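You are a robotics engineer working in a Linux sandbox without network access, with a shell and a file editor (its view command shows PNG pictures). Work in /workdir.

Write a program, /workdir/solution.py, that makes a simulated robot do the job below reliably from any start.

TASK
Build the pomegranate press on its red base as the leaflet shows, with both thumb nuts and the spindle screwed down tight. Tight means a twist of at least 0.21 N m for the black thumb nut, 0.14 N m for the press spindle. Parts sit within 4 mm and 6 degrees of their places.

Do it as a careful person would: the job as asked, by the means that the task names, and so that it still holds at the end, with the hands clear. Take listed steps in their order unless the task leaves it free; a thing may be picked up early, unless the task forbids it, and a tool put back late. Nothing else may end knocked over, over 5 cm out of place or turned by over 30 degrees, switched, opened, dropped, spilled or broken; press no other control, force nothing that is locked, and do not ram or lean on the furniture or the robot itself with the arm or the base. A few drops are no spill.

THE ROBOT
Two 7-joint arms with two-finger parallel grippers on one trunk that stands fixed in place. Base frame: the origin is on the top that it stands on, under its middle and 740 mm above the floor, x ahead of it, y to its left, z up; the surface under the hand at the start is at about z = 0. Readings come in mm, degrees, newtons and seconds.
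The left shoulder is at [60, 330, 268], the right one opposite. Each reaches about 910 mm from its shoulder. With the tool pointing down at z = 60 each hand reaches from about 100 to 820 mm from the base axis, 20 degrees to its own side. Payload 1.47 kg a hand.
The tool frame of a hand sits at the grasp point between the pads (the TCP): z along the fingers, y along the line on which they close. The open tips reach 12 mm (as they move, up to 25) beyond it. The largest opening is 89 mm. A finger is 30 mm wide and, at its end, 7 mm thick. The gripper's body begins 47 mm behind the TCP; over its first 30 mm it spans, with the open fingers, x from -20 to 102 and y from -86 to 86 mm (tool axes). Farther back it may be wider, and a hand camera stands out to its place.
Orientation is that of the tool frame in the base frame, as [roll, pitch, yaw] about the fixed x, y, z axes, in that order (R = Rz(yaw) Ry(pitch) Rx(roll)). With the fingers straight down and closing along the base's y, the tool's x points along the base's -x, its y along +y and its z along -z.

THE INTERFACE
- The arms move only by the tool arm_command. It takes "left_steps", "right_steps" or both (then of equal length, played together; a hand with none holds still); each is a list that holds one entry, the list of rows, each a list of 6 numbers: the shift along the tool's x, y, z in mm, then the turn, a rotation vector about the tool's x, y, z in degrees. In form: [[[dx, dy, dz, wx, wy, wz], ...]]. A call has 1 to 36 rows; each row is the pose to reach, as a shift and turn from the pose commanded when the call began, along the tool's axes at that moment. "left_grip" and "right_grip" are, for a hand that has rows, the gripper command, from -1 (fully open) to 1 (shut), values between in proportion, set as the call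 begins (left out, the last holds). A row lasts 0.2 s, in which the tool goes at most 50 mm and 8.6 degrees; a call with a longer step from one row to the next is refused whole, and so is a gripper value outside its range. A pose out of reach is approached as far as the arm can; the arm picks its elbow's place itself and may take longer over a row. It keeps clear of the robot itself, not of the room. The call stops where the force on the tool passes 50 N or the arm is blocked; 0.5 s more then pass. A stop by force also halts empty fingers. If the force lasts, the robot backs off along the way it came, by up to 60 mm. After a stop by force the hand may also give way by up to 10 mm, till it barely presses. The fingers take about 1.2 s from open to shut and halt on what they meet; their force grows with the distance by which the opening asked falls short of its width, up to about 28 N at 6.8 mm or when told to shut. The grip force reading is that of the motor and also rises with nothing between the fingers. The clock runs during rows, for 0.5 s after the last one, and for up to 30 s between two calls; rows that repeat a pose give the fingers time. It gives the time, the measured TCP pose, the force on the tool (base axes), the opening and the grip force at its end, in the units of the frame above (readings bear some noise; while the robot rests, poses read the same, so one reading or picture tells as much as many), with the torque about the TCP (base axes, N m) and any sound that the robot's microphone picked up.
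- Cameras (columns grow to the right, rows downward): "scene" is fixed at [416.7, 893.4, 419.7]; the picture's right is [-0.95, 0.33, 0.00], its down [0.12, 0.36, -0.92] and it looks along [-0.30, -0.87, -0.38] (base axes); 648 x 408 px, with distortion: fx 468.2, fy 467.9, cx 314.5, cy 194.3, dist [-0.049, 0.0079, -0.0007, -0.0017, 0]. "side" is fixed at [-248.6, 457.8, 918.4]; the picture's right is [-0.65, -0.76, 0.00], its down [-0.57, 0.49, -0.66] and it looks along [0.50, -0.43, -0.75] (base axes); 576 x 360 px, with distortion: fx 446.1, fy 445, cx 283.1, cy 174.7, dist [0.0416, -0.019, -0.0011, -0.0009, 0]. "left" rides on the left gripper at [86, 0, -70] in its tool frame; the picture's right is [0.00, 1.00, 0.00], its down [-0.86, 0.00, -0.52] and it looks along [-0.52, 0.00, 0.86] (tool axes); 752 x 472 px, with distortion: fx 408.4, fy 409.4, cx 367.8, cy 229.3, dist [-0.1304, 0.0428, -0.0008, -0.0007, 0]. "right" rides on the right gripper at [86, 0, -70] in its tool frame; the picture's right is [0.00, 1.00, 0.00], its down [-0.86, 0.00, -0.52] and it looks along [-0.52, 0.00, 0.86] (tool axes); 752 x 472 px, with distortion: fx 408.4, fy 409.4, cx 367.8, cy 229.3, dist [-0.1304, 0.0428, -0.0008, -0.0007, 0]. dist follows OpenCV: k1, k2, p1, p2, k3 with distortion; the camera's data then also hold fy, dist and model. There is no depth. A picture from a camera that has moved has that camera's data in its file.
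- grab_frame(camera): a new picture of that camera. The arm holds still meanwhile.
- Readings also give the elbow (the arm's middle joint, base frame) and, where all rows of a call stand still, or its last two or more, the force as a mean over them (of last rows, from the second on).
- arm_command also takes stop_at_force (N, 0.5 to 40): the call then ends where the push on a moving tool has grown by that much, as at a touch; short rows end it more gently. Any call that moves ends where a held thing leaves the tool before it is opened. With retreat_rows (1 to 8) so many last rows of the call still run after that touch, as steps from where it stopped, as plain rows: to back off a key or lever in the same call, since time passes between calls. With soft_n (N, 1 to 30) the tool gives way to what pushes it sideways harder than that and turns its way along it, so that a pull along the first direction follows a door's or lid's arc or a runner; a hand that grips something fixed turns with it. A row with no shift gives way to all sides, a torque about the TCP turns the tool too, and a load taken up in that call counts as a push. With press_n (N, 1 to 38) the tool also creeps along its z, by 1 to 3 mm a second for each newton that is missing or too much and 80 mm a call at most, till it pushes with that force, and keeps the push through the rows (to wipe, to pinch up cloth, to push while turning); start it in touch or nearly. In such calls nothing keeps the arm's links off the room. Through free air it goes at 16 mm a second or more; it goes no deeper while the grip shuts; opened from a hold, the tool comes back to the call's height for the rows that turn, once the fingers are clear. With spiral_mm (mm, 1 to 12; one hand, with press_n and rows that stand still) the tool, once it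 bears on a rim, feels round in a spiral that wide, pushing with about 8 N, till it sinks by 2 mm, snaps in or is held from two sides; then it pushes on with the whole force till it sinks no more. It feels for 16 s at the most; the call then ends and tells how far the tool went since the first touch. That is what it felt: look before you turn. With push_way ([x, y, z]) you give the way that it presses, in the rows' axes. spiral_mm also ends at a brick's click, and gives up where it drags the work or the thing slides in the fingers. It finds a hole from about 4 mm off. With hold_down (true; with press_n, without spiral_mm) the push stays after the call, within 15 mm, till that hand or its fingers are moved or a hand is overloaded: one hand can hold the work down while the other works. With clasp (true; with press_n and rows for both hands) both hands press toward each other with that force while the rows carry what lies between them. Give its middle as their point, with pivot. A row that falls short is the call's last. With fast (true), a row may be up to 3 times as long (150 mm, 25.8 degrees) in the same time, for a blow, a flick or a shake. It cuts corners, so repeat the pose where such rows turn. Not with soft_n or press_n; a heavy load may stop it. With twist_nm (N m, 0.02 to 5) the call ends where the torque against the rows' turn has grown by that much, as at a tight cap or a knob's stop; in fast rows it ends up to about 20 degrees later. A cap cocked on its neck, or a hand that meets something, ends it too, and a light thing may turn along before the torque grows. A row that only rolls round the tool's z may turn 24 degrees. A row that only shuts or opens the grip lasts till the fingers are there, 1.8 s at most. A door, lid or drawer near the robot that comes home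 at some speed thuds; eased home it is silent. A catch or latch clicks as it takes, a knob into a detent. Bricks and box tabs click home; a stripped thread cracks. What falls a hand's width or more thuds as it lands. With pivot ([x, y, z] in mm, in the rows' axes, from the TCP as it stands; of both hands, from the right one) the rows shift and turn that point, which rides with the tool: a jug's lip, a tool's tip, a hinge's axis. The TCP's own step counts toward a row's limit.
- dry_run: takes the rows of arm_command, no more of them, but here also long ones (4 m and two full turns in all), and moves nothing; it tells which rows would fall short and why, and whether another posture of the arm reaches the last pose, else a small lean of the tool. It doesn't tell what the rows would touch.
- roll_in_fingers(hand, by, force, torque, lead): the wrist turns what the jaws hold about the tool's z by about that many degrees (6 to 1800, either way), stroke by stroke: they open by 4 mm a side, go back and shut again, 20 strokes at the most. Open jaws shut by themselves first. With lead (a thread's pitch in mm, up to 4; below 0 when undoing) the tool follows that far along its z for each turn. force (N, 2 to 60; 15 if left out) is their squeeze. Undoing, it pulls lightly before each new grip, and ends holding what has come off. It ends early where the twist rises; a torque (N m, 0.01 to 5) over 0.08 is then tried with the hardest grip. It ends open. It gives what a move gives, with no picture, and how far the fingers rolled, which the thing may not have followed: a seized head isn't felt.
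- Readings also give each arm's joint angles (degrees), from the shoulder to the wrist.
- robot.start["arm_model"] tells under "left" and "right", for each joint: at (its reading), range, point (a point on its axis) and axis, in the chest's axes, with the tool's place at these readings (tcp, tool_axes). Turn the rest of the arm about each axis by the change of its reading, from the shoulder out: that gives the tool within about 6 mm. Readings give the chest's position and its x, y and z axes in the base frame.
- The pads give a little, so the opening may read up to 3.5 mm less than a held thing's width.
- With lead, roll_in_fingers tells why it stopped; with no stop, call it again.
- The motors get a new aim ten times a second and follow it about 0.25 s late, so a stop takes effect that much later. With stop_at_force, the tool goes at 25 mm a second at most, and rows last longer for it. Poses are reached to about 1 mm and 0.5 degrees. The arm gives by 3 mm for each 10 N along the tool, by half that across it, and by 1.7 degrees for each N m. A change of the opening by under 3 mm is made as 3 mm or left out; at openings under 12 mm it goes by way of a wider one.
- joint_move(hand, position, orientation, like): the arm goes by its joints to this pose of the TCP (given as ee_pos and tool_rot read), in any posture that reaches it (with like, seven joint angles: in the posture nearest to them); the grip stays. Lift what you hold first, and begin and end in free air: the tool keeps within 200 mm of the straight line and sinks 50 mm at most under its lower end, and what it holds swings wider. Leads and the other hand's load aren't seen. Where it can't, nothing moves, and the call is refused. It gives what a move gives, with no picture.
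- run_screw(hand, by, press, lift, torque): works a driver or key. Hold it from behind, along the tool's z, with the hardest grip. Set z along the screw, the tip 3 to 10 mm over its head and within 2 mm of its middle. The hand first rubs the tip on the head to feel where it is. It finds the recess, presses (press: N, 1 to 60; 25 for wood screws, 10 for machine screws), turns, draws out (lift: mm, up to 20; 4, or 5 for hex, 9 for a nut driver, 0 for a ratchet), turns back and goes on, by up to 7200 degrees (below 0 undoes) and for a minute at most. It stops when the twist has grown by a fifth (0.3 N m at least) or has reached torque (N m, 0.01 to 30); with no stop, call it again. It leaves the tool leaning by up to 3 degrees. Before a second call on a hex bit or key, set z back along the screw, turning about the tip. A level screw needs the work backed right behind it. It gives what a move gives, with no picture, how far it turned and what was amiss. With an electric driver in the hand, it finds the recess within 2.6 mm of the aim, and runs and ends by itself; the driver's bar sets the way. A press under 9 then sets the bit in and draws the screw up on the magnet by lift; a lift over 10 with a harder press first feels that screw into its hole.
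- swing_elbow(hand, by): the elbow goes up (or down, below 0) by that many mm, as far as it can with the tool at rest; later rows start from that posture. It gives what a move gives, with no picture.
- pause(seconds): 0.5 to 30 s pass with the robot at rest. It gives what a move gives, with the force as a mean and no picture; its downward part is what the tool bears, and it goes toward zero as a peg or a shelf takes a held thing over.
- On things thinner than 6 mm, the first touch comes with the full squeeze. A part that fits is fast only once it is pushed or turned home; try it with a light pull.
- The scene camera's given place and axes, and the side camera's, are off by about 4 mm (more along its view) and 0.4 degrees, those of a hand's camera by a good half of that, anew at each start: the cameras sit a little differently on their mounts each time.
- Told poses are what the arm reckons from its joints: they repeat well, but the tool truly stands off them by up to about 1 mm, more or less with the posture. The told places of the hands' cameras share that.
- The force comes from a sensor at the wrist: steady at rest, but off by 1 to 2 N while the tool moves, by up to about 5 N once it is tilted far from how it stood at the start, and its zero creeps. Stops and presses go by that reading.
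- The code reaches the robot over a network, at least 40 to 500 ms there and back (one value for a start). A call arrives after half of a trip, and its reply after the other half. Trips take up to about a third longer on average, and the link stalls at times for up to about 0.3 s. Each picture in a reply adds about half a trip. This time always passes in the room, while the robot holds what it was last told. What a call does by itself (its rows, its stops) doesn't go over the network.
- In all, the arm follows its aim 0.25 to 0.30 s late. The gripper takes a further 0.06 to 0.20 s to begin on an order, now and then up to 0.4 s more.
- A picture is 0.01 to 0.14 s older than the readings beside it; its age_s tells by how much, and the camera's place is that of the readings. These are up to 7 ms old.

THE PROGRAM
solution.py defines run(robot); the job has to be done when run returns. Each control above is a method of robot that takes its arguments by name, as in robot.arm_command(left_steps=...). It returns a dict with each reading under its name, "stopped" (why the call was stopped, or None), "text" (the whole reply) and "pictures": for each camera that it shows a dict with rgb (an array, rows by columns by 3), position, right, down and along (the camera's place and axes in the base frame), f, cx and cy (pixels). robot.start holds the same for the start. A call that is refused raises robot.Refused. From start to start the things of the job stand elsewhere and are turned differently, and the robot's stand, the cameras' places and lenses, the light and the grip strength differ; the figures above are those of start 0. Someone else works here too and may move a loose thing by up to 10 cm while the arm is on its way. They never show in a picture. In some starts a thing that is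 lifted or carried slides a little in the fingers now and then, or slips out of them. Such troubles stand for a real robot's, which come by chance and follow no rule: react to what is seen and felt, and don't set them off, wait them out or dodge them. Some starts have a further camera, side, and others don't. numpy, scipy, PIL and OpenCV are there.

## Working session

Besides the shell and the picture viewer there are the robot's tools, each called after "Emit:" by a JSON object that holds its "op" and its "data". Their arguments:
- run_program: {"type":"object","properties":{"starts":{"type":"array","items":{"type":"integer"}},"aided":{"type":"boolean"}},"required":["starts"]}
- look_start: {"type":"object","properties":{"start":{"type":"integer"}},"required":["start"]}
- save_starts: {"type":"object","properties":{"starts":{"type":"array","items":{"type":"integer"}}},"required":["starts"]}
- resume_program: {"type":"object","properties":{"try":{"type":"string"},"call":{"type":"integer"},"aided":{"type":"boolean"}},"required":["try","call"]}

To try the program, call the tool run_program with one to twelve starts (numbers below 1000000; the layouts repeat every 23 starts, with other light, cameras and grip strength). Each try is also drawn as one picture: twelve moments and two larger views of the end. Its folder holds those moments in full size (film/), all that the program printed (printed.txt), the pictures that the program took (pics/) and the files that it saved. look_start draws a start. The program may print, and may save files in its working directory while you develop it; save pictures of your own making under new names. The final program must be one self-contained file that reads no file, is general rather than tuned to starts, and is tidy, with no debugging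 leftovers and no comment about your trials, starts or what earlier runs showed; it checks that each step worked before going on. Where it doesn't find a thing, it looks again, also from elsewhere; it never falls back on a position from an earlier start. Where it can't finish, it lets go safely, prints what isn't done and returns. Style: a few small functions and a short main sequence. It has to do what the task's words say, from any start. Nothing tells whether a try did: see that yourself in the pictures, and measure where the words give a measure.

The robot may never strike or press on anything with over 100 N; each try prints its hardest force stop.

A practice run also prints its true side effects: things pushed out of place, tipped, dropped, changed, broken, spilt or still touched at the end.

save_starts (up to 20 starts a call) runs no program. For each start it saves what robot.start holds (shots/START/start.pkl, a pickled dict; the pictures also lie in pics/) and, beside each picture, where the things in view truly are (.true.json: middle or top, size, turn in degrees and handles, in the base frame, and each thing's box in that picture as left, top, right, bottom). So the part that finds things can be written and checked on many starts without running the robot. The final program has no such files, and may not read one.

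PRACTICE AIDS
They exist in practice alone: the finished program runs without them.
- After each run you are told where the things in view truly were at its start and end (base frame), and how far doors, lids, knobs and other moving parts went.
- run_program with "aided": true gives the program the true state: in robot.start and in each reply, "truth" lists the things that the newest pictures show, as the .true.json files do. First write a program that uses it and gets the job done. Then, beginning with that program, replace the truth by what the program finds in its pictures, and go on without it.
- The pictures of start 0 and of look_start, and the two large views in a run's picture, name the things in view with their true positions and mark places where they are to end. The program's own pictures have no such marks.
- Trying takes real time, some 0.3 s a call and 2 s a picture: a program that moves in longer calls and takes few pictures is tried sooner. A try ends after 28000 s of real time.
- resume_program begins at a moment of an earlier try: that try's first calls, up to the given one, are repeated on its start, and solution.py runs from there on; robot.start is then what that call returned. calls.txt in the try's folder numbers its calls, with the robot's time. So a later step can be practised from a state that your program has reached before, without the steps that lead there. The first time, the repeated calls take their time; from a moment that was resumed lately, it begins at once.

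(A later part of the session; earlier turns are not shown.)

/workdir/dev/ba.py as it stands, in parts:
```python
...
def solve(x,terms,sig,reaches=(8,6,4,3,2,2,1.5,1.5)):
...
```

```bash
cd /workdir; cat > dev/aided1.py <<'E'
import numpy as np, pickle
from scipy.spatial.transform import Rotation as Rot
np.set_printoptions(precision=1,suppress=True,linewidth=200)
def pose(x=0,y=0,z=0,roll=0,pitch=0,yaw=0):
    T=np.eye(4); T[:3,:3]=Rot.from_euler('xyz',[roll,pitch,yaw],degrees=True).as_matrix(); T[:3,3]=x,y,z; return T
inv=np.linalg.inv
def wrap(a): return (a+180)%360-180
def heading(T): return np.degrees(np.arctan2(-T[0,1],T[1,1]))
def down(p,yaw,lean=0): return pose(*p,0,lean,yaw)@pose(pitch=180)
def tip(w): return np.sqrt(55**2-(w/2-9)**2)-30
def hand_balls(w):
    b=[(92,0,-83,21),(58,0,-109,8),(-45,0,-100,24)]+[(0,0,z,41) for z in (-170,-220,-270)]
    for s in (-1,1):
        b+=[(x,s*(w/2+4),z,5) for x in (-11,0,11) for z in (tip(w)-5,tip(w)-20)]
        b+=[(0,s*(w/2+8),tip(w)-25,9),(0,s*(w/2+12),tip(w)-45,14),(0,s*(w/2+36),tip(w)-73,11),(4,s*28,-68,25),(0,s*20,-100,32),(0,s*12,-135,38)]
    return np.array(b,float)
def clearance(T,w,posts):
    b=hand_balls(w); p=b[:,:3]@T[:3,:3].T+T[:3,3]; c=np.array(posts,float)
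    side=np.linalg.norm(p[:,None,:2]-c[:,:2],axis=2)-c[:,2]; up=p[:,2:]-c[:,3]
    d=np.hypot(np.maximum(side,0),np.maximum(up,0))+np.minimum(np.maximum(side,up),0)
    return (d-b[:,3:]).min()
LOG=[]
class Arm:
    def __init__(s,robot,h):
        s.robot,s.h=robot,h; s.r=robot.start; m=s.r['arm_model'][h]; c=np.array(s.r['chest position'])
        s.at=np.array(m['at']); s.rng=np.array(m['range']); s.pt=np.array(m['point'])+c; s.ax=np.array(m['axis']); s.ax/=np.linalg.norm(s.ax,axis=1)[:,None]
        s.tcp=np.array(m['tcp'])+c; s.R=np.array(m['tool_axes']).T; s.aim=s.T
    @property
    def T(s): return pose(*s.r[s.h+'_ee_pos'],*s.r[s.h+'_tool_rot'])
    @property
    def q(s): return np.array(s.r[s.h+'_joint angles'])
    @property
    def w(s): return s.r[s.h+'_grip_width']
    def fk(s,q):
        R=np.eye(3); t=np.zeros(3); P=[];A=[]
        for p,a,r in zip(s.pt,s.ax,Rot.from_rotvec(s.ax*(q-s.at)[:,None],degrees=True).as_matrix()):
            P.append(R@p+t); A.append(R@a); t=R@(p-r@p)+t; R=R@r
        return R@s.tcp+t, R@s.R, np.array(P), np.array(A)
    def polar(s,T):
        d=T[:2,3]-s.pt[0,:2]; return np.hypot(*d),np.degrees(np.arctan2(d[1],d[0]))
    def ik(s,T,flip):
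        az=s.polar(T)[1]; sg=s.ax[0,2]
        q=np.array([sg*az,-20,0,120,168*flip,-50 if flip else 70,sg*wrap(az-heading(T)+(0 if flip else 180))],float)
        for _ in range(60):
            p0,R0,P,A=s.fk(q); e=np.r_[(T[:3,3]-p0)/300,Rot.from_matrix(T[:3,:3]@R0.T).as_rotvec()]
            if np.linalg.norm(e)<1e-3:
                q[6]=wrap(q[6]); return q
            J=np.vstack([np.cross(A,p0-P).T/300,A.T]); J[:,4 if flip else 2]=0
            d=np.degrees(J.T@np.linalg.solve(J@J.T+1e-4*np.eye(6),e)); q+=d*min(1,25/np.abs(d).max())
    def show(s,tag):
        r=s.r; ex=[l for l in r['text'].split('\n') if not l.startswith(('left_','right_','t:','chest')) and 'allow' not in l]
        print(f"  {tag} t={r['t']} {s.h[0]}",s.T[:3,3],round(heading(s.T),1),'w',s.w,'F',r[s.h+'_contact_force'],'M',r[s.h+'_ft_torque'],s.q.round().astype(int).tolist(),ex or '')
    def jump(s,T,flip=0):
        q=s.ik(T,flip); q[6]=np.clip(q[6],-170,170)
        s.r=s.robot.joint_move(hand=s.h,position=T[:3,3].tolist(),orientation=Rot.from_matrix(T[:3,:3]).as_euler('xyz',degrees=True).tolist(),like=q.tolist()); s.aim=T; s.show('jump')
    def follow(s,Ts,tag='move',**kw):
        for i in range(0,len(Ts),36):
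            rows=[]
            for T in Ts[i:i+36]:
                D=inv(s.aim)@T; rows.append([*D[:3,3].tolist(),*Rot.from_matrix(D[:3,:3]).as_rotvec(degrees=True).tolist()])
            s.r=s.robot.arm_command(**{s.h+'_steps':[rows]},**kw); s.aim=T; s.show(tag)
            if s.r['stopped'] or 'press_n' in kw or 'soft_n' in kw: s.aim=s.T
            if s.r['stopped']: return False
        return True
    def line(s,T,step=35,**kw):
        D=inv(s.aim)@T; v=Rot.from_matrix(D[:3,:3]).as_rotvec(degrees=True); n=int(max(1,np.ceil(max(np.linalg.norm(D[:3,3])/step,np.linalg.norm(v)/8))))
        Ts=[]
        for k in np.arange(1,n+1)/n:
            E=np.eye(4); E[:3,:3]=Rot.from_rotvec(v*k,degrees=True).as_matrix(); E[:3,3]=D[:3,3]*k; Ts.append(s.aim@E)
        return s.follow(Ts,**kw)
    def to_z(s,z,**kw): return s.line(pose(z=z-s.aim[2,3])@s.aim,**kw)
    def swing(s,T):
        (r0,a0),(r1,a1)=s.polar(s.aim),s.polar(T); y0=heading(s.aim); j=s.q[6]*s.ax[0,2]
        turn=(a1-a0)-(wrap(j+(a1-a0)-(heading(T)-y0))-j)
        n=int(np.ceil(max(abs(turn)/8,np.hypot(np.radians(a1-a0)*max(r0,r1),r1-r0)/35,abs(T[2,3]-s.aim[2,3])/30,1))); Ts=[]
        for k in np.arange(1,n+1)/n:
            r,a=r0+k*(r1-r0),np.radians(a0+k*(a1-a0)); Ts.append(down([s.pt[0,0]+r*np.cos(a),s.pt[0,1]+r*np.sin(a),s.aim[2,3]+k*(T[2,3]-s.aim[2,3])],y0+k*turn))
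        return s.follow(Ts,'swing')
    def grip(s,w): s.follow([s.aim],'grip',**{s.h+'_grip':float(np.clip(1-2*w/89,-1,1))})
    def shot(s,tag):
        r=s.robot.grab_frame(camera=s.h); LOG.append(dict(tag=tag,hand=s.h,pic=r['pictures'][s.h],pos=s.r[s.h+'_ee_pos'],rpy=s.r[s.h+'_tool_rot'],w=s.w,truth=r.get('truth')))
        return r.get('truth')
    def park(s):
        if s.aim[2,3]<290: s.to_z(300)
        s.jump(down([165,715,330],165) if s.h=='left' else down([400,-520,330],60))
    def best(s,p,yaws,w,posts,flip):
        o=[]
        for y in yaws:
            T=down(p,y); q=s.ik(T,flip)
            if q is not None: o.append((min(clearance(T,w,posts),25)-max(0,abs(q[6])-140)*.6-abs(q[6])*.002,y,clearance(T,w,posts)))
        print(' best',max(o)); return max(o)[1]
def run(robot):
    L,R=Arm(robot,'left'),Arm(robot,'right'); TR={}
    for t in robot.start['truth']: TR.setdefault(t['name'],[]).append(t)
    b=TR['red press base'][0]; B=pose(*b['centre'][:2],0,yaw=b['yaw']); rods=[(B@[x,0,0,1])[:2] for x in (-78,78)]; mid=B[:2,3]
    lf=TR['leaflet'][0]['centre']
    fixed=[(0,0,58,80),(35,0,42,115),(0,0,25,500),(60,330,50,330),(60,-330,50,330)]+[(*r,4,194) for r in rods]
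    fixed+=[(lf[0]-96+30+h*.72,y,30,h+15) for h in (0,30,60,90,120,150) for y in np.arange(lf[1]-190,lf[1]+200,38)]
    loose=[t for n in TR for t in TR[n] if n not in('red press base','leaflet','bar rest','funnel bridge','red crossbar') and 'board' not in n]
    def posts(): return fixed+[(*t['centre'][:2],t['size'][0]/2,t['foot_top_z'][1]) for t in loose]
    ALL=np.arange(0,360,10.)
    def job(a,t,h,w,at,entry,seat,flip=0,offs=None,extra=None,stop=None):
        print('==',t['name']); n=t['name']
        if t in loose: loose.remove(t)
        p=np.r_[t['centre'][:2],t['foot_top_z'][0]+h]; wo=min(89,w+24)
        y=a.best(p,ALL if offs is None else [t['yaw']+o for o in offs],wo,posts(),flip)
        a.jump(down([*p[:2],290],y),flip); a.grip(wo); a.to_z(t['foot_top_z'][1]+70); a.shot(n+' hover')
        a.to_z(p[2]+25); a.to_z(p[2],stop_at_force=6); a.shot(n+' open'); a.grip(0); a.shot(n+' closed')
        a.to_z(p[2]+35,step=10); a.to_z(max(215+h,250))
        end=max(seat+h,stop or 0)
        y2=a.best(np.r_[at,end],ALL if offs is None or n=='press spindle' else [b['yaw']+y-t['yaw']+k for k in (0,180)],w+10,posts(),flip)
        a.swing(down([*at,a.aim[2,3]],y2)); a.to_z(entry+h+15); a.shot(n+' above')
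        ok=a.to_z(entry+h-8,stop_at_force=5)
        if not ok and a.T[2,3]-h>entry-4 and not extra and seat<entry-6:
            a.follow([a.aim]*2,'spiral',press_n=8,spiral_mm=4)
        if extra: extra(a)
        else:
            if a.aim[2,3]>end+12: a.to_z(end+10,step=10)
            a.to_z(end-(0 if stop else 5),stop_at_force=5); a.shot(n+' seated')
        a.grip(w+10); a.to_z(a.aim[2,3]+30,step=15); a.to_z(max(280,a.aim[2,3])); a.grip(89)
        print(' truth',[(u['centre'],u['yaw'],u['tilt'],u['foot_top_z']) for u in a.shot(n+' done') if u['name']==n])
        pickle.dump(dict(log=LOG,truth=TR),open('log.pkl','wb'))
    def nut(a):
        for k in range(3):
            a.r=robot.roll_in_fingers(hand=a.h,by=1080,force=20,torque=.3,lead=1.25); a.aim=a.T; a.show('roll')
            print(' truth',[(u['centre'],u['yaw'],u['tilt'],u['foot_top_z']) for u in a.shot('nut rolled') if 'nut' in u['name']])
    def spindle(a):
        for k in range(8):
            a.follow([a.aim@pose(yaw=20*i) for i in range(1,10)][:9] if 0 else [a.aim@pose(yaw=20*i) for i in range(1,9)],'turn',press_n=4,twist_nm=.25)
            print(' truth',[(u['centre'],u['yaw'],u['tilt'],u['foot_top_z']) for u in a.shot('spindle turned') if 'spindle' in u['name']])
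            break
    R.park(); job(L,TR['steel juice beaker'][0],47.6,56,mid,22,16); L.park()
    for t,r in zip(TR['black spacer'],rods): job(R,t,75,22,r,194,16,stop=151)
    R.park(); job(L,TR['funnel bridge'][0],17,70,mid,194,81,flip=1,offs=[35,-35,145,-145]); L.park()
    job(R,TR['white drip spout'][0],52,60,mid,75,65)
    job(R,TR['seed basket'][0],48,52,mid,110,95)
    job(R,TR['wooden plunger'][0],47,22,mid,145,120)
    for t,r in zip(TR['brass spacer'],rods): job(R,t,79,16,r,194,90)
    R.park(); job(L,TR['red crossbar'][0],25,28,mid,194,168,flip=1,offs=[0,180])
    for t,r in zip(TR['black thumb nut'],rods): job(L,t,28,30,r,194,182,extra=nut)
    L.park(); job(R,TR['press spindle'][0],77,13,mid,182,150,offs=[0,180],extra=spindle); R.park()
E
cp dev/aided1.py solution.py
```

```text
(no output)
```

Emit:
{"op": "run_program", "data": {"starts": [0], "aided": true}}

```text
start 0: the program crashed; ended at 6 s after 2 calls; force stops 0; side effects: none; picture: runs/008_start0/film.png
truly, at the start (base frame, mm): red press base middle [236.0, 93.0, 97.0], turned -89.0 degrees; steel juice beaker middle [129.0, -240.0, 26.0], turned -178.0 degrees; black spacer middle [403.0, -221.0, 42.0], turned 173.0 degrees; brass spacer middle [390.0, -326.0, 48.0], turned 173.0 degrees; black spacer middle [396.0, -274.0, 42.0], turned 173.0 degrees; brass spacer middle [383.0, -379.0, 48.0], turned 173.0 degrees; funnel bridge middle [242.0, 378.0, 18.0], turned 21.0 degrees; white drip spout middle [301.0, -229.0, 34.0], turned 173.0 degrees; seed basket middle [125.0, 38.0, 25.0], turned -168.0 degrees; wooden plunger middle [118.0, 176.0, 17.0], turned -153.0 degrees; red crossbar middle [273.0, 298.0, 21.0], turned 21.0 degrees; black thumb nut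 middle [362.0, 210.0, 9.0], turned 151.0 degrees; black thumb nut middle [361.0, 15.0, 9.0], turned 180.0 degrees; press spindle middle [287.0, -343.0, 46.0], turned -97.0 degrees; leaflet middle [519.0, 84.0, 133.0], turned -87.0 degrees; bar rest middle [257.0, 340.0, 7.0], turned 21.0 degrees
truly, at the end (base frame, mm): red press base middle [236.0, 93.0, 97.0], turned -89.0 degrees; steel juice beaker middle [129.0, -240.0, 26.0], turned -178.0 degrees; black spacer middle [403.0, -221.0, 42.0], turned 173.0 degrees; brass spacer middle [390.0, -326.0, 48.0], turned 173.0 degrees; black spacer middle [396.0, -274.0, 42.0], turned 173.0 degrees; brass spacer middle [383.0, -379.0, 48.0], turned 173.0 degrees; funnel bridge middle [242.0, 378.0, 18.0], turned 21.0 degrees; white drip spout middle [301.0, -229.0, 34.0], turned 173.0 degrees; seed basket middle [125.0, 38.0, 25.0], turned -168.0 degrees; wooden plunger middle [118.0, 176.0, 17.0], turned -153.0 degrees; red crossbar middle [273.0, 298.0, 21.0], turned 21.0 degrees; black thumb nut middle [362.0, 210.0, 9.0], turned 151.0 degrees; black thumb nut middle [361.0, 15.0, 9.0], turned 180.0 degrees; press spindle middle [287.0, -343.0, 46.0], turned -97.0 degrees; leaflet middle [519.0, 84.0, 133.0], turned -87.0 degrees; bar rest middle [257.0, 340.0, 7.0], turned 21.0 degrees
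  jump t=5.5 r [ 400.2 -520.1  329.4] 60.0 w 88.8 F [0.0, -0.3, 0.0] M [0.04, 0.01, 0.0] [-29, -17, 0, 118, 0, 79, 91] 
== steel juice beaker
 best (np.float64(13.971589149161188), np.float64(100.0), np.float64(13.977766938047864))
Traceback (most recent call last):
  File "solution.py", line 132, in run
    R.park(); job(L,TR['steel juice beaker'][0],47.6,56,mid,22,16); L.park()
              ~~~^^^^^^^^^^^^^^^^^^^^^^^^^^^^^^^^^^^^^^^^^^^^^^^^^
  File "solution.py", line 107, in job
    a.jump(down([*p[:2],290],y),flip); a.grip(wo); a.to_z(t['foot_top_z'][1]+70); a.shot(n+' hover')
    ~~~~~~^^^^^^^^^^^^^^^^^^^^^^^^^^^
  File "solution.py", line 55, in jump
    s.r=s.robot.joint_move(hand=s.h,position=T[:3,3].tolist(),orientation=Rot.from_matrix(T[:3,:3]).as_euler('xyz',degrees=True).tolist(),like=q.tolist()); s.aim=T; s.show('jump')
        ~~~~~~~~~~~~~~~~~~^^^^^^^^^^^^^^^^^^^^^^^^^^^^^^^^^^^^^^^^^^^^^^^^^^^^^^^^^^^^^^^^^^^^^^^^^^^^^^^^^^^^^^^^^^^^^^^^^^^^^^^^^^^^^^^^^^^^^^^^^^^^^^^^
Refused: it found no way there; nothing moved
```

```bash
cd /workdir && ls dev runs && cat dev/aided1.py
```

```text
dev:
aided1.py
ba.py
cam.py
cams.py
collect.py
fing.py
fing2.py
kin.py
m.py
meas.py
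sheet.py
summ.py

runs:
003_start0
004_start7
005_start7
006_start10
007_start10
007_start15
008_start0
import numpy as np, pickle
from scipy.spatial.transform import Rotation as Rot
np.set_printoptions(precision=1,suppress=True,linewidth=200)
def pose(x=0,y=0,z=0,roll=0,pitch=0,yaw=0):
    T=np.eye(4); T[:3,:3]=Rot.from_euler('xyz',[roll,pitch,yaw],degrees=True).as_matrix(); T[:3,3]=x,y,z; return T
inv=np.linalg.inv
def wrap(a): return (a+180)%360-180
def heading(T): return np.degrees(np.arctan2(-T[0,1],T[1,1]))
def down(p,yaw,lean=0): return pose(*p,0,lean,yaw)@pose(pitch=180)
def tip(w): return np.sqrt(55**2-(w/2-9)**2)-30
def hand_balls(w):
    b=[(92,0,-83,21),(58,0,-109,8),(-45,0,-100,24)]+[(0,0,z,41) for z in (-170,-220,-270)]
    for s in (-1,1):
        b+=[(x,s*(w/2+4),z,5) for x in (-11,0,11) for z in (tip(w)-5,tip(w)-20)]
        b+=[(0,s*(w/2+8),tip(w)-25,9),(0,s*(w/2+12),tip(w)-45,14),(0,s*(w/2+36),tip(w)-73,11),(4,s*28,-68,25),(0,s*20,-100,32),(0,s*12,-135,38)]
    return np.array(b,float)
def clearance(T,w,posts):
    b=hand_balls(w); p=b[:,:3]@T[:3,:3].T+T[:3,3]; c=np.array(posts,float)
    side=np.linalg.norm(p[:,None,:2]-c[:,:2],axis=2)-c[:,2]; up=p[:,2:]-c[:,3]
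    d=np.hypot(np.maximum(side,0),np.maximum(up,0))+np.minimum(np.maximum(side,up),0)
    return (d-b[:,3:]).min()
LOG=[]
class Arm:
    def __init__(s,robot,h):
        s.robot,s.h=robot,h; s.r=robot.start; m=s.r['arm_model'][h]; c=np.array(s.r['chest position'])
        s.at=np.array(m['at']); s.rng=np.array(m['range']); s.pt=np.array(m['point'])+c; s.ax=np.array(m['axis']); s.ax/=np.linalg.norm(s.ax,axis=1)[:,None]
        s.tcp=np.array(m['tcp'])+c; s.R=np.array(m['tool_axes']).T; s.aim=s.T
    @property
    def T(s): return pose(*s.r[s.h+'_ee_pos'],*s.r[s.h+'_tool_rot'])
    @property
    def q(s): return np.array(s.r[s.h+'_joint angles'])
    @property
    def w(s): return s.r[s.h+'_grip_width']
    def fk(s,q):
        R=np.eye(3); t=np.zeros(3); P=[];A=[]
        for p,a,r in zip(s.pt,s.ax,Rot.from_rotvec(s.ax*(q-s.at)[:,None],degrees=True).as_matrix()):
            P.append(R@p+t); A.append(R@a); t=R@(p-r@p)+t; R=R@r
        return R@s.tcp+t, R@s.R, np.array(P), np.array(A)
    def polar(s,T):
        d=T[:2,3]-s.pt[0,:2]; return np.hypot(*d),np.degrees(np.arctan2(d[1],d[0]))
    def ik(s,T,flip):
        az=s.polar(T)[1]; sg=s.ax[0,2]
        q=np.array([sg*az,-20,0,120,168*flip,-50 if flip else 70,sg*wrap(az-heading(T)+(0 if flip else 180))],float)
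        for _ in range(60):
            p0,R0,P,A=s.fk(q); e=np.r_[(T[:3,3]-p0)/300,Rot.from_matrix(T[:3,:3]@R0.T).as_rotvec()]
            if np.linalg.norm(e)<1e-3:
                q[6]=wrap(q[6]); return q
            J=np.vstack([np.cross(A,p0-P).T/300,A.T]); J[:,4 if flip else 2]=0
            d=np.degrees(J.T@np.linalg.solve(J@J.T+1e-4*np.eye(6),e)); q+=d*min(1,25/np.abs(d).max())
    def show(s,tag):
        r=s.r; ex=[l for l in r['text'].split('\n') if not l.startswith(('left_','right_','t:','chest')) and 'allow' not in l]
        print(f"  {tag} t={r['t']} {s.h[0]}",s.T[:3,3],round(heading(s.T),1),'w',s.w,'F',r[s.h+'_contact_force'],'M',r[s.h+'_ft_torque'],s.q.round().astype(int).tolist(),ex or '')
    def jump(s,T,flip=0):
        q=s.ik(T,flip); q[6]=np.clip(q[6],-170,170)
        s.r=s.robot.joint_move(hand=s.h,position=T[:3,3].tolist(),orientation=Rot.from_matrix(T[:3,:3]).as_euler('xyz',degrees=True).tolist(),like=q.tolist()); s.aim=T; s.show('jump')
    def follow(s,Ts,tag='move',**kw):
        for i in range(0,len(Ts),36):
            rows=[]
            for T in Ts[i:i+36]:
                D=inv(s.aim)@T; rows.append([*D[:3,3].tolist(),*Rot.from_matrix(D[:3,:3]).as_rotvec(degrees=True).tolist()])
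            s.r=s.robot.arm_command(**{s.h+'_steps':[rows]},**kw); s.aim=T; s.show(tag)
            if s.r['stopped'] or 'press_n' in kw or 'soft_n' in kw: s.aim=s.T
            if s.r['stopped']: return False
        return True
    def line(s,T,step=35,**kw):
        D=inv(s.aim)@T; v=Rot.from_matrix(D[:3,:3]).as_rotvec(degrees=True); n=int(max(1,np.ceil(max(np.linalg.norm(D[:3,3])/step,np.linalg.norm(v)/8))))
        Ts=[]
        for k in np.arange(1,n+1)/n:
            E=np.eye(4); E[:3,:3]=Rot.from_rotvec(v*k,degrees=True).as_matrix(); E[:3,3]=D[:3,3]*k; Ts.append(s.aim@E)
        return s.follow(Ts,**kw)
    def to_z(s,z,**kw): return s.line(pose(z=z-s.aim[2,3])@s.aim,**kw)
    def swing(s,T):
        (r0,a0),(r1,a1)=s.polar(s.aim),s.polar(T); y0=heading(s.aim); j=s.q[6]*s.ax[0,2]
        turn=(a1-a0)-(wrap(j+(a1-a0)-(heading(T)-y0))-j)
        n=int(np.ceil(max(abs(turn)/8,np.hypot(np.radians(a1-a0)*max(r0,r1),r1-r0)/35,abs(T[2,3]-s.aim[2,3])/30,1))); Ts=[]
        for k in np.arange(1,n+1)/n:
            r,a=r0+k*(r1-r0),np.radians(a0+k*(a1-a0)); Ts.append(down([s.pt[0,0]+r*np.cos(a),s.pt[0,1]+r*np.sin(a),s.aim[2,3]+k*(T[2,3]-s.aim[2,3])],y0+k*turn))
        return s.follow(Ts,'swing')
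    def grip(s,w): s.follow([s.aim],'grip',**{s.h+'_grip':float(np.clip(1-2*w/89,-1,1))})
    def shot(s,tag):
        r=s.robot.grab_frame(camera=s.h); LOG.append(dict(tag=tag,hand=s.h,pic=r['pictures'][s.h],pos=s.r[s.h+'_ee_pos'],rpy=s.r[s.h+'_tool_rot'],w=s.w,truth=r.get('truth')))
        return r.get('truth')
    def park(s):
        if s.aim[2,3]<290: s.to_z(300)
        s.jump(down([165,715,330],165) if s.h=='left' else down([400,-520,330],60))
    def best(s,p,yaws,w,posts,flip):
        o=[]
        for y in yaws:
            T=down(p,y); q=s.ik(T,flip)
            if q is not None: o.append((min(clearance(T,w,posts),25)-max(0,abs(q[6])-140)*.6-abs(q[6])*.002,y,clearance(T,w,posts)))
        print(' best',max(o)); return max(o)[1]
def run(robot):
    L,R=Arm(robot,'left'),Arm(robot,'right'); TR={}
    for t in robot.start['truth']: TR.setdefault(t['name'],[]).append(t)
    b=TR['red press base'][0]; B=pose(*b['centre'][:2],0,yaw=b['yaw']); rods=[(B@[x,0,0,1])[:2] for x in (-78,78)]; mid=B[:2,3]
    lf=TR['leaflet'][0]['centre']
    fixed=[(0,0,58,80),(35,0,42,115),(0,0,25,500),(60,330,50,330),(60,-330,50,330)]+[(*r,4,194) for r in rods]
    fixed+=[(lf[0]-96+30+h*.72,y,30,h+15) for h in (0,30,60,90,120,150) for y in np.arange(lf[1]-190,lf[1]+200,38)]
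    loose=[t for n in TR for t in TR[n] if n not in('red press base','leaflet','bar rest','funnel bridge','red crossbar') and 'board' not in n]
    def posts(): return fixed+[(*t['centre'][:2],t['size'][0]/2,t['foot_top_z'][1]) for t in loose]
    ALL=np.arange(0,360,10.)
    def job(a,t,h,w,at,entry,seat,flip=0,offs=None,extra=None,stop=None):
        print('==',t['name']); n=t['name']
        if t in loose: loose.remove(t)
        p=np.r_[t['centre'][:2],t['foot_top_z'][0]+h]; wo=min(89,w+24)
        y=a.best(p,ALL if offs is None else [t['yaw']+o for o in offs],wo,posts(),flip)
        a.jump(down([*p[:2],290],y),flip); a.grip(wo); a.to_z(t['foot_top_z'][1]+70); a.shot(n+' hover')
        a.to_z(p[2]+25); a.to_z(p[2],stop_at_force=6); a.shot(n+' open'); a.grip(0); a.shot(n+' closed')
        a.to_z(p[2]+35,step=10); a.to_z(max(215+h,250))
        end=max(seat+h,stop or 0)
        y2=a.best(np.r_[at,end],ALL if offs is None or n=='press spindle' else [b['yaw']+y-t['yaw']+k for k in (0,180)],w+10,posts(),flip)
        a.swing(down([*at,a.aim[2,3]],y2)); a.to_z(entry+h+15); a.shot(n+' above')
        ok=a.to_z(entry+h-8,stop_at_force=5)
        if not ok and a.T[2,3]-h>entry-4 and not extra and seat<entry-6:
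            a.follow([a.aim]*2,'spiral',press_n=8,spiral_mm=4)
        if extra: extra(a)
        else:
            if a.aim[2,3]>end+12: a.to_z(end+10,step=10)
            a.to_z(end-(0 if stop else 5),stop_at_force=5); a.shot(n+' seated')
        a.grip(w+10); a.to_z(a.aim[2,3]+30,step=15); a.to_z(max(280,a.aim[2,3])); a.grip(89)
        print(' truth',[(u['centre'],u['yaw'],u['tilt'],u['foot_top_z']) for u in a.shot(n+' done') if u['name']==n])
        pickle.dump(dict(log=LOG,truth=TR),open('log.pkl','wb'))
    def nut(a):
        for k in range(3):
            a.r=robot.roll_in_fingers(hand=a.h,by=1080,force=20,torque=.3,lead=1.25); a.aim=a.T; a.show('roll')
            print(' truth',[(u['centre'],u['yaw'],u['tilt'],u['foot_top_z']) for u in a.shot('nut rolled') if 'nut' in u['name']])
    def spindle(a):
        for k in range(8):
            a.follow([a.aim@pose(yaw=20*i) for i in range(1,10)][:9] if 0 else [a.aim@pose(yaw=20*i) for i in range(1,9)],'turn',press_n=4,twist_nm=.25)
            print(' truth',[(u['centre'],u['yaw'],u['tilt'],u['foot_top_z']) for u in a.shot('spindle turned') if 'spindle' in u['name']])
            break
    R.park(); job(L,TR['steel juice beaker'][0],47.6,56,mid,22,16); L.park()
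    for t,r in zip(TR['black spacer'],rods): job(R,t,75,22,r,194,16,stop=151)
    R.park(); job(L,TR['funnel bridge'][0],17,70,mid,194,81,flip=1,offs=[35,-35,145,-145]); L.park()
    job(R,TR['white drip spout'][0],52,60,mid,75,65)
    job(R,TR['seed basket'][0],48,52,mid,110,95)
    job(R,TR['wooden plunger'][0],47,22,mid,145,120)
    for t,r in zip(TR['brass spacer'],rods): job(R,t,79,16,r,194,90)
    R.park(); job(L,TR['red crossbar'][0],25,28,mid,194,168,flip=1,offs=[0,180])
    for t,r in zip(TR['black thumb nut'],rods): job(L,t,28,30,r,194,182,extra=nut)
    L.park(); job(R,TR['press spindle'][0],77,13,mid,182,150,offs=[0,180],extra=spindle); R.park()
```

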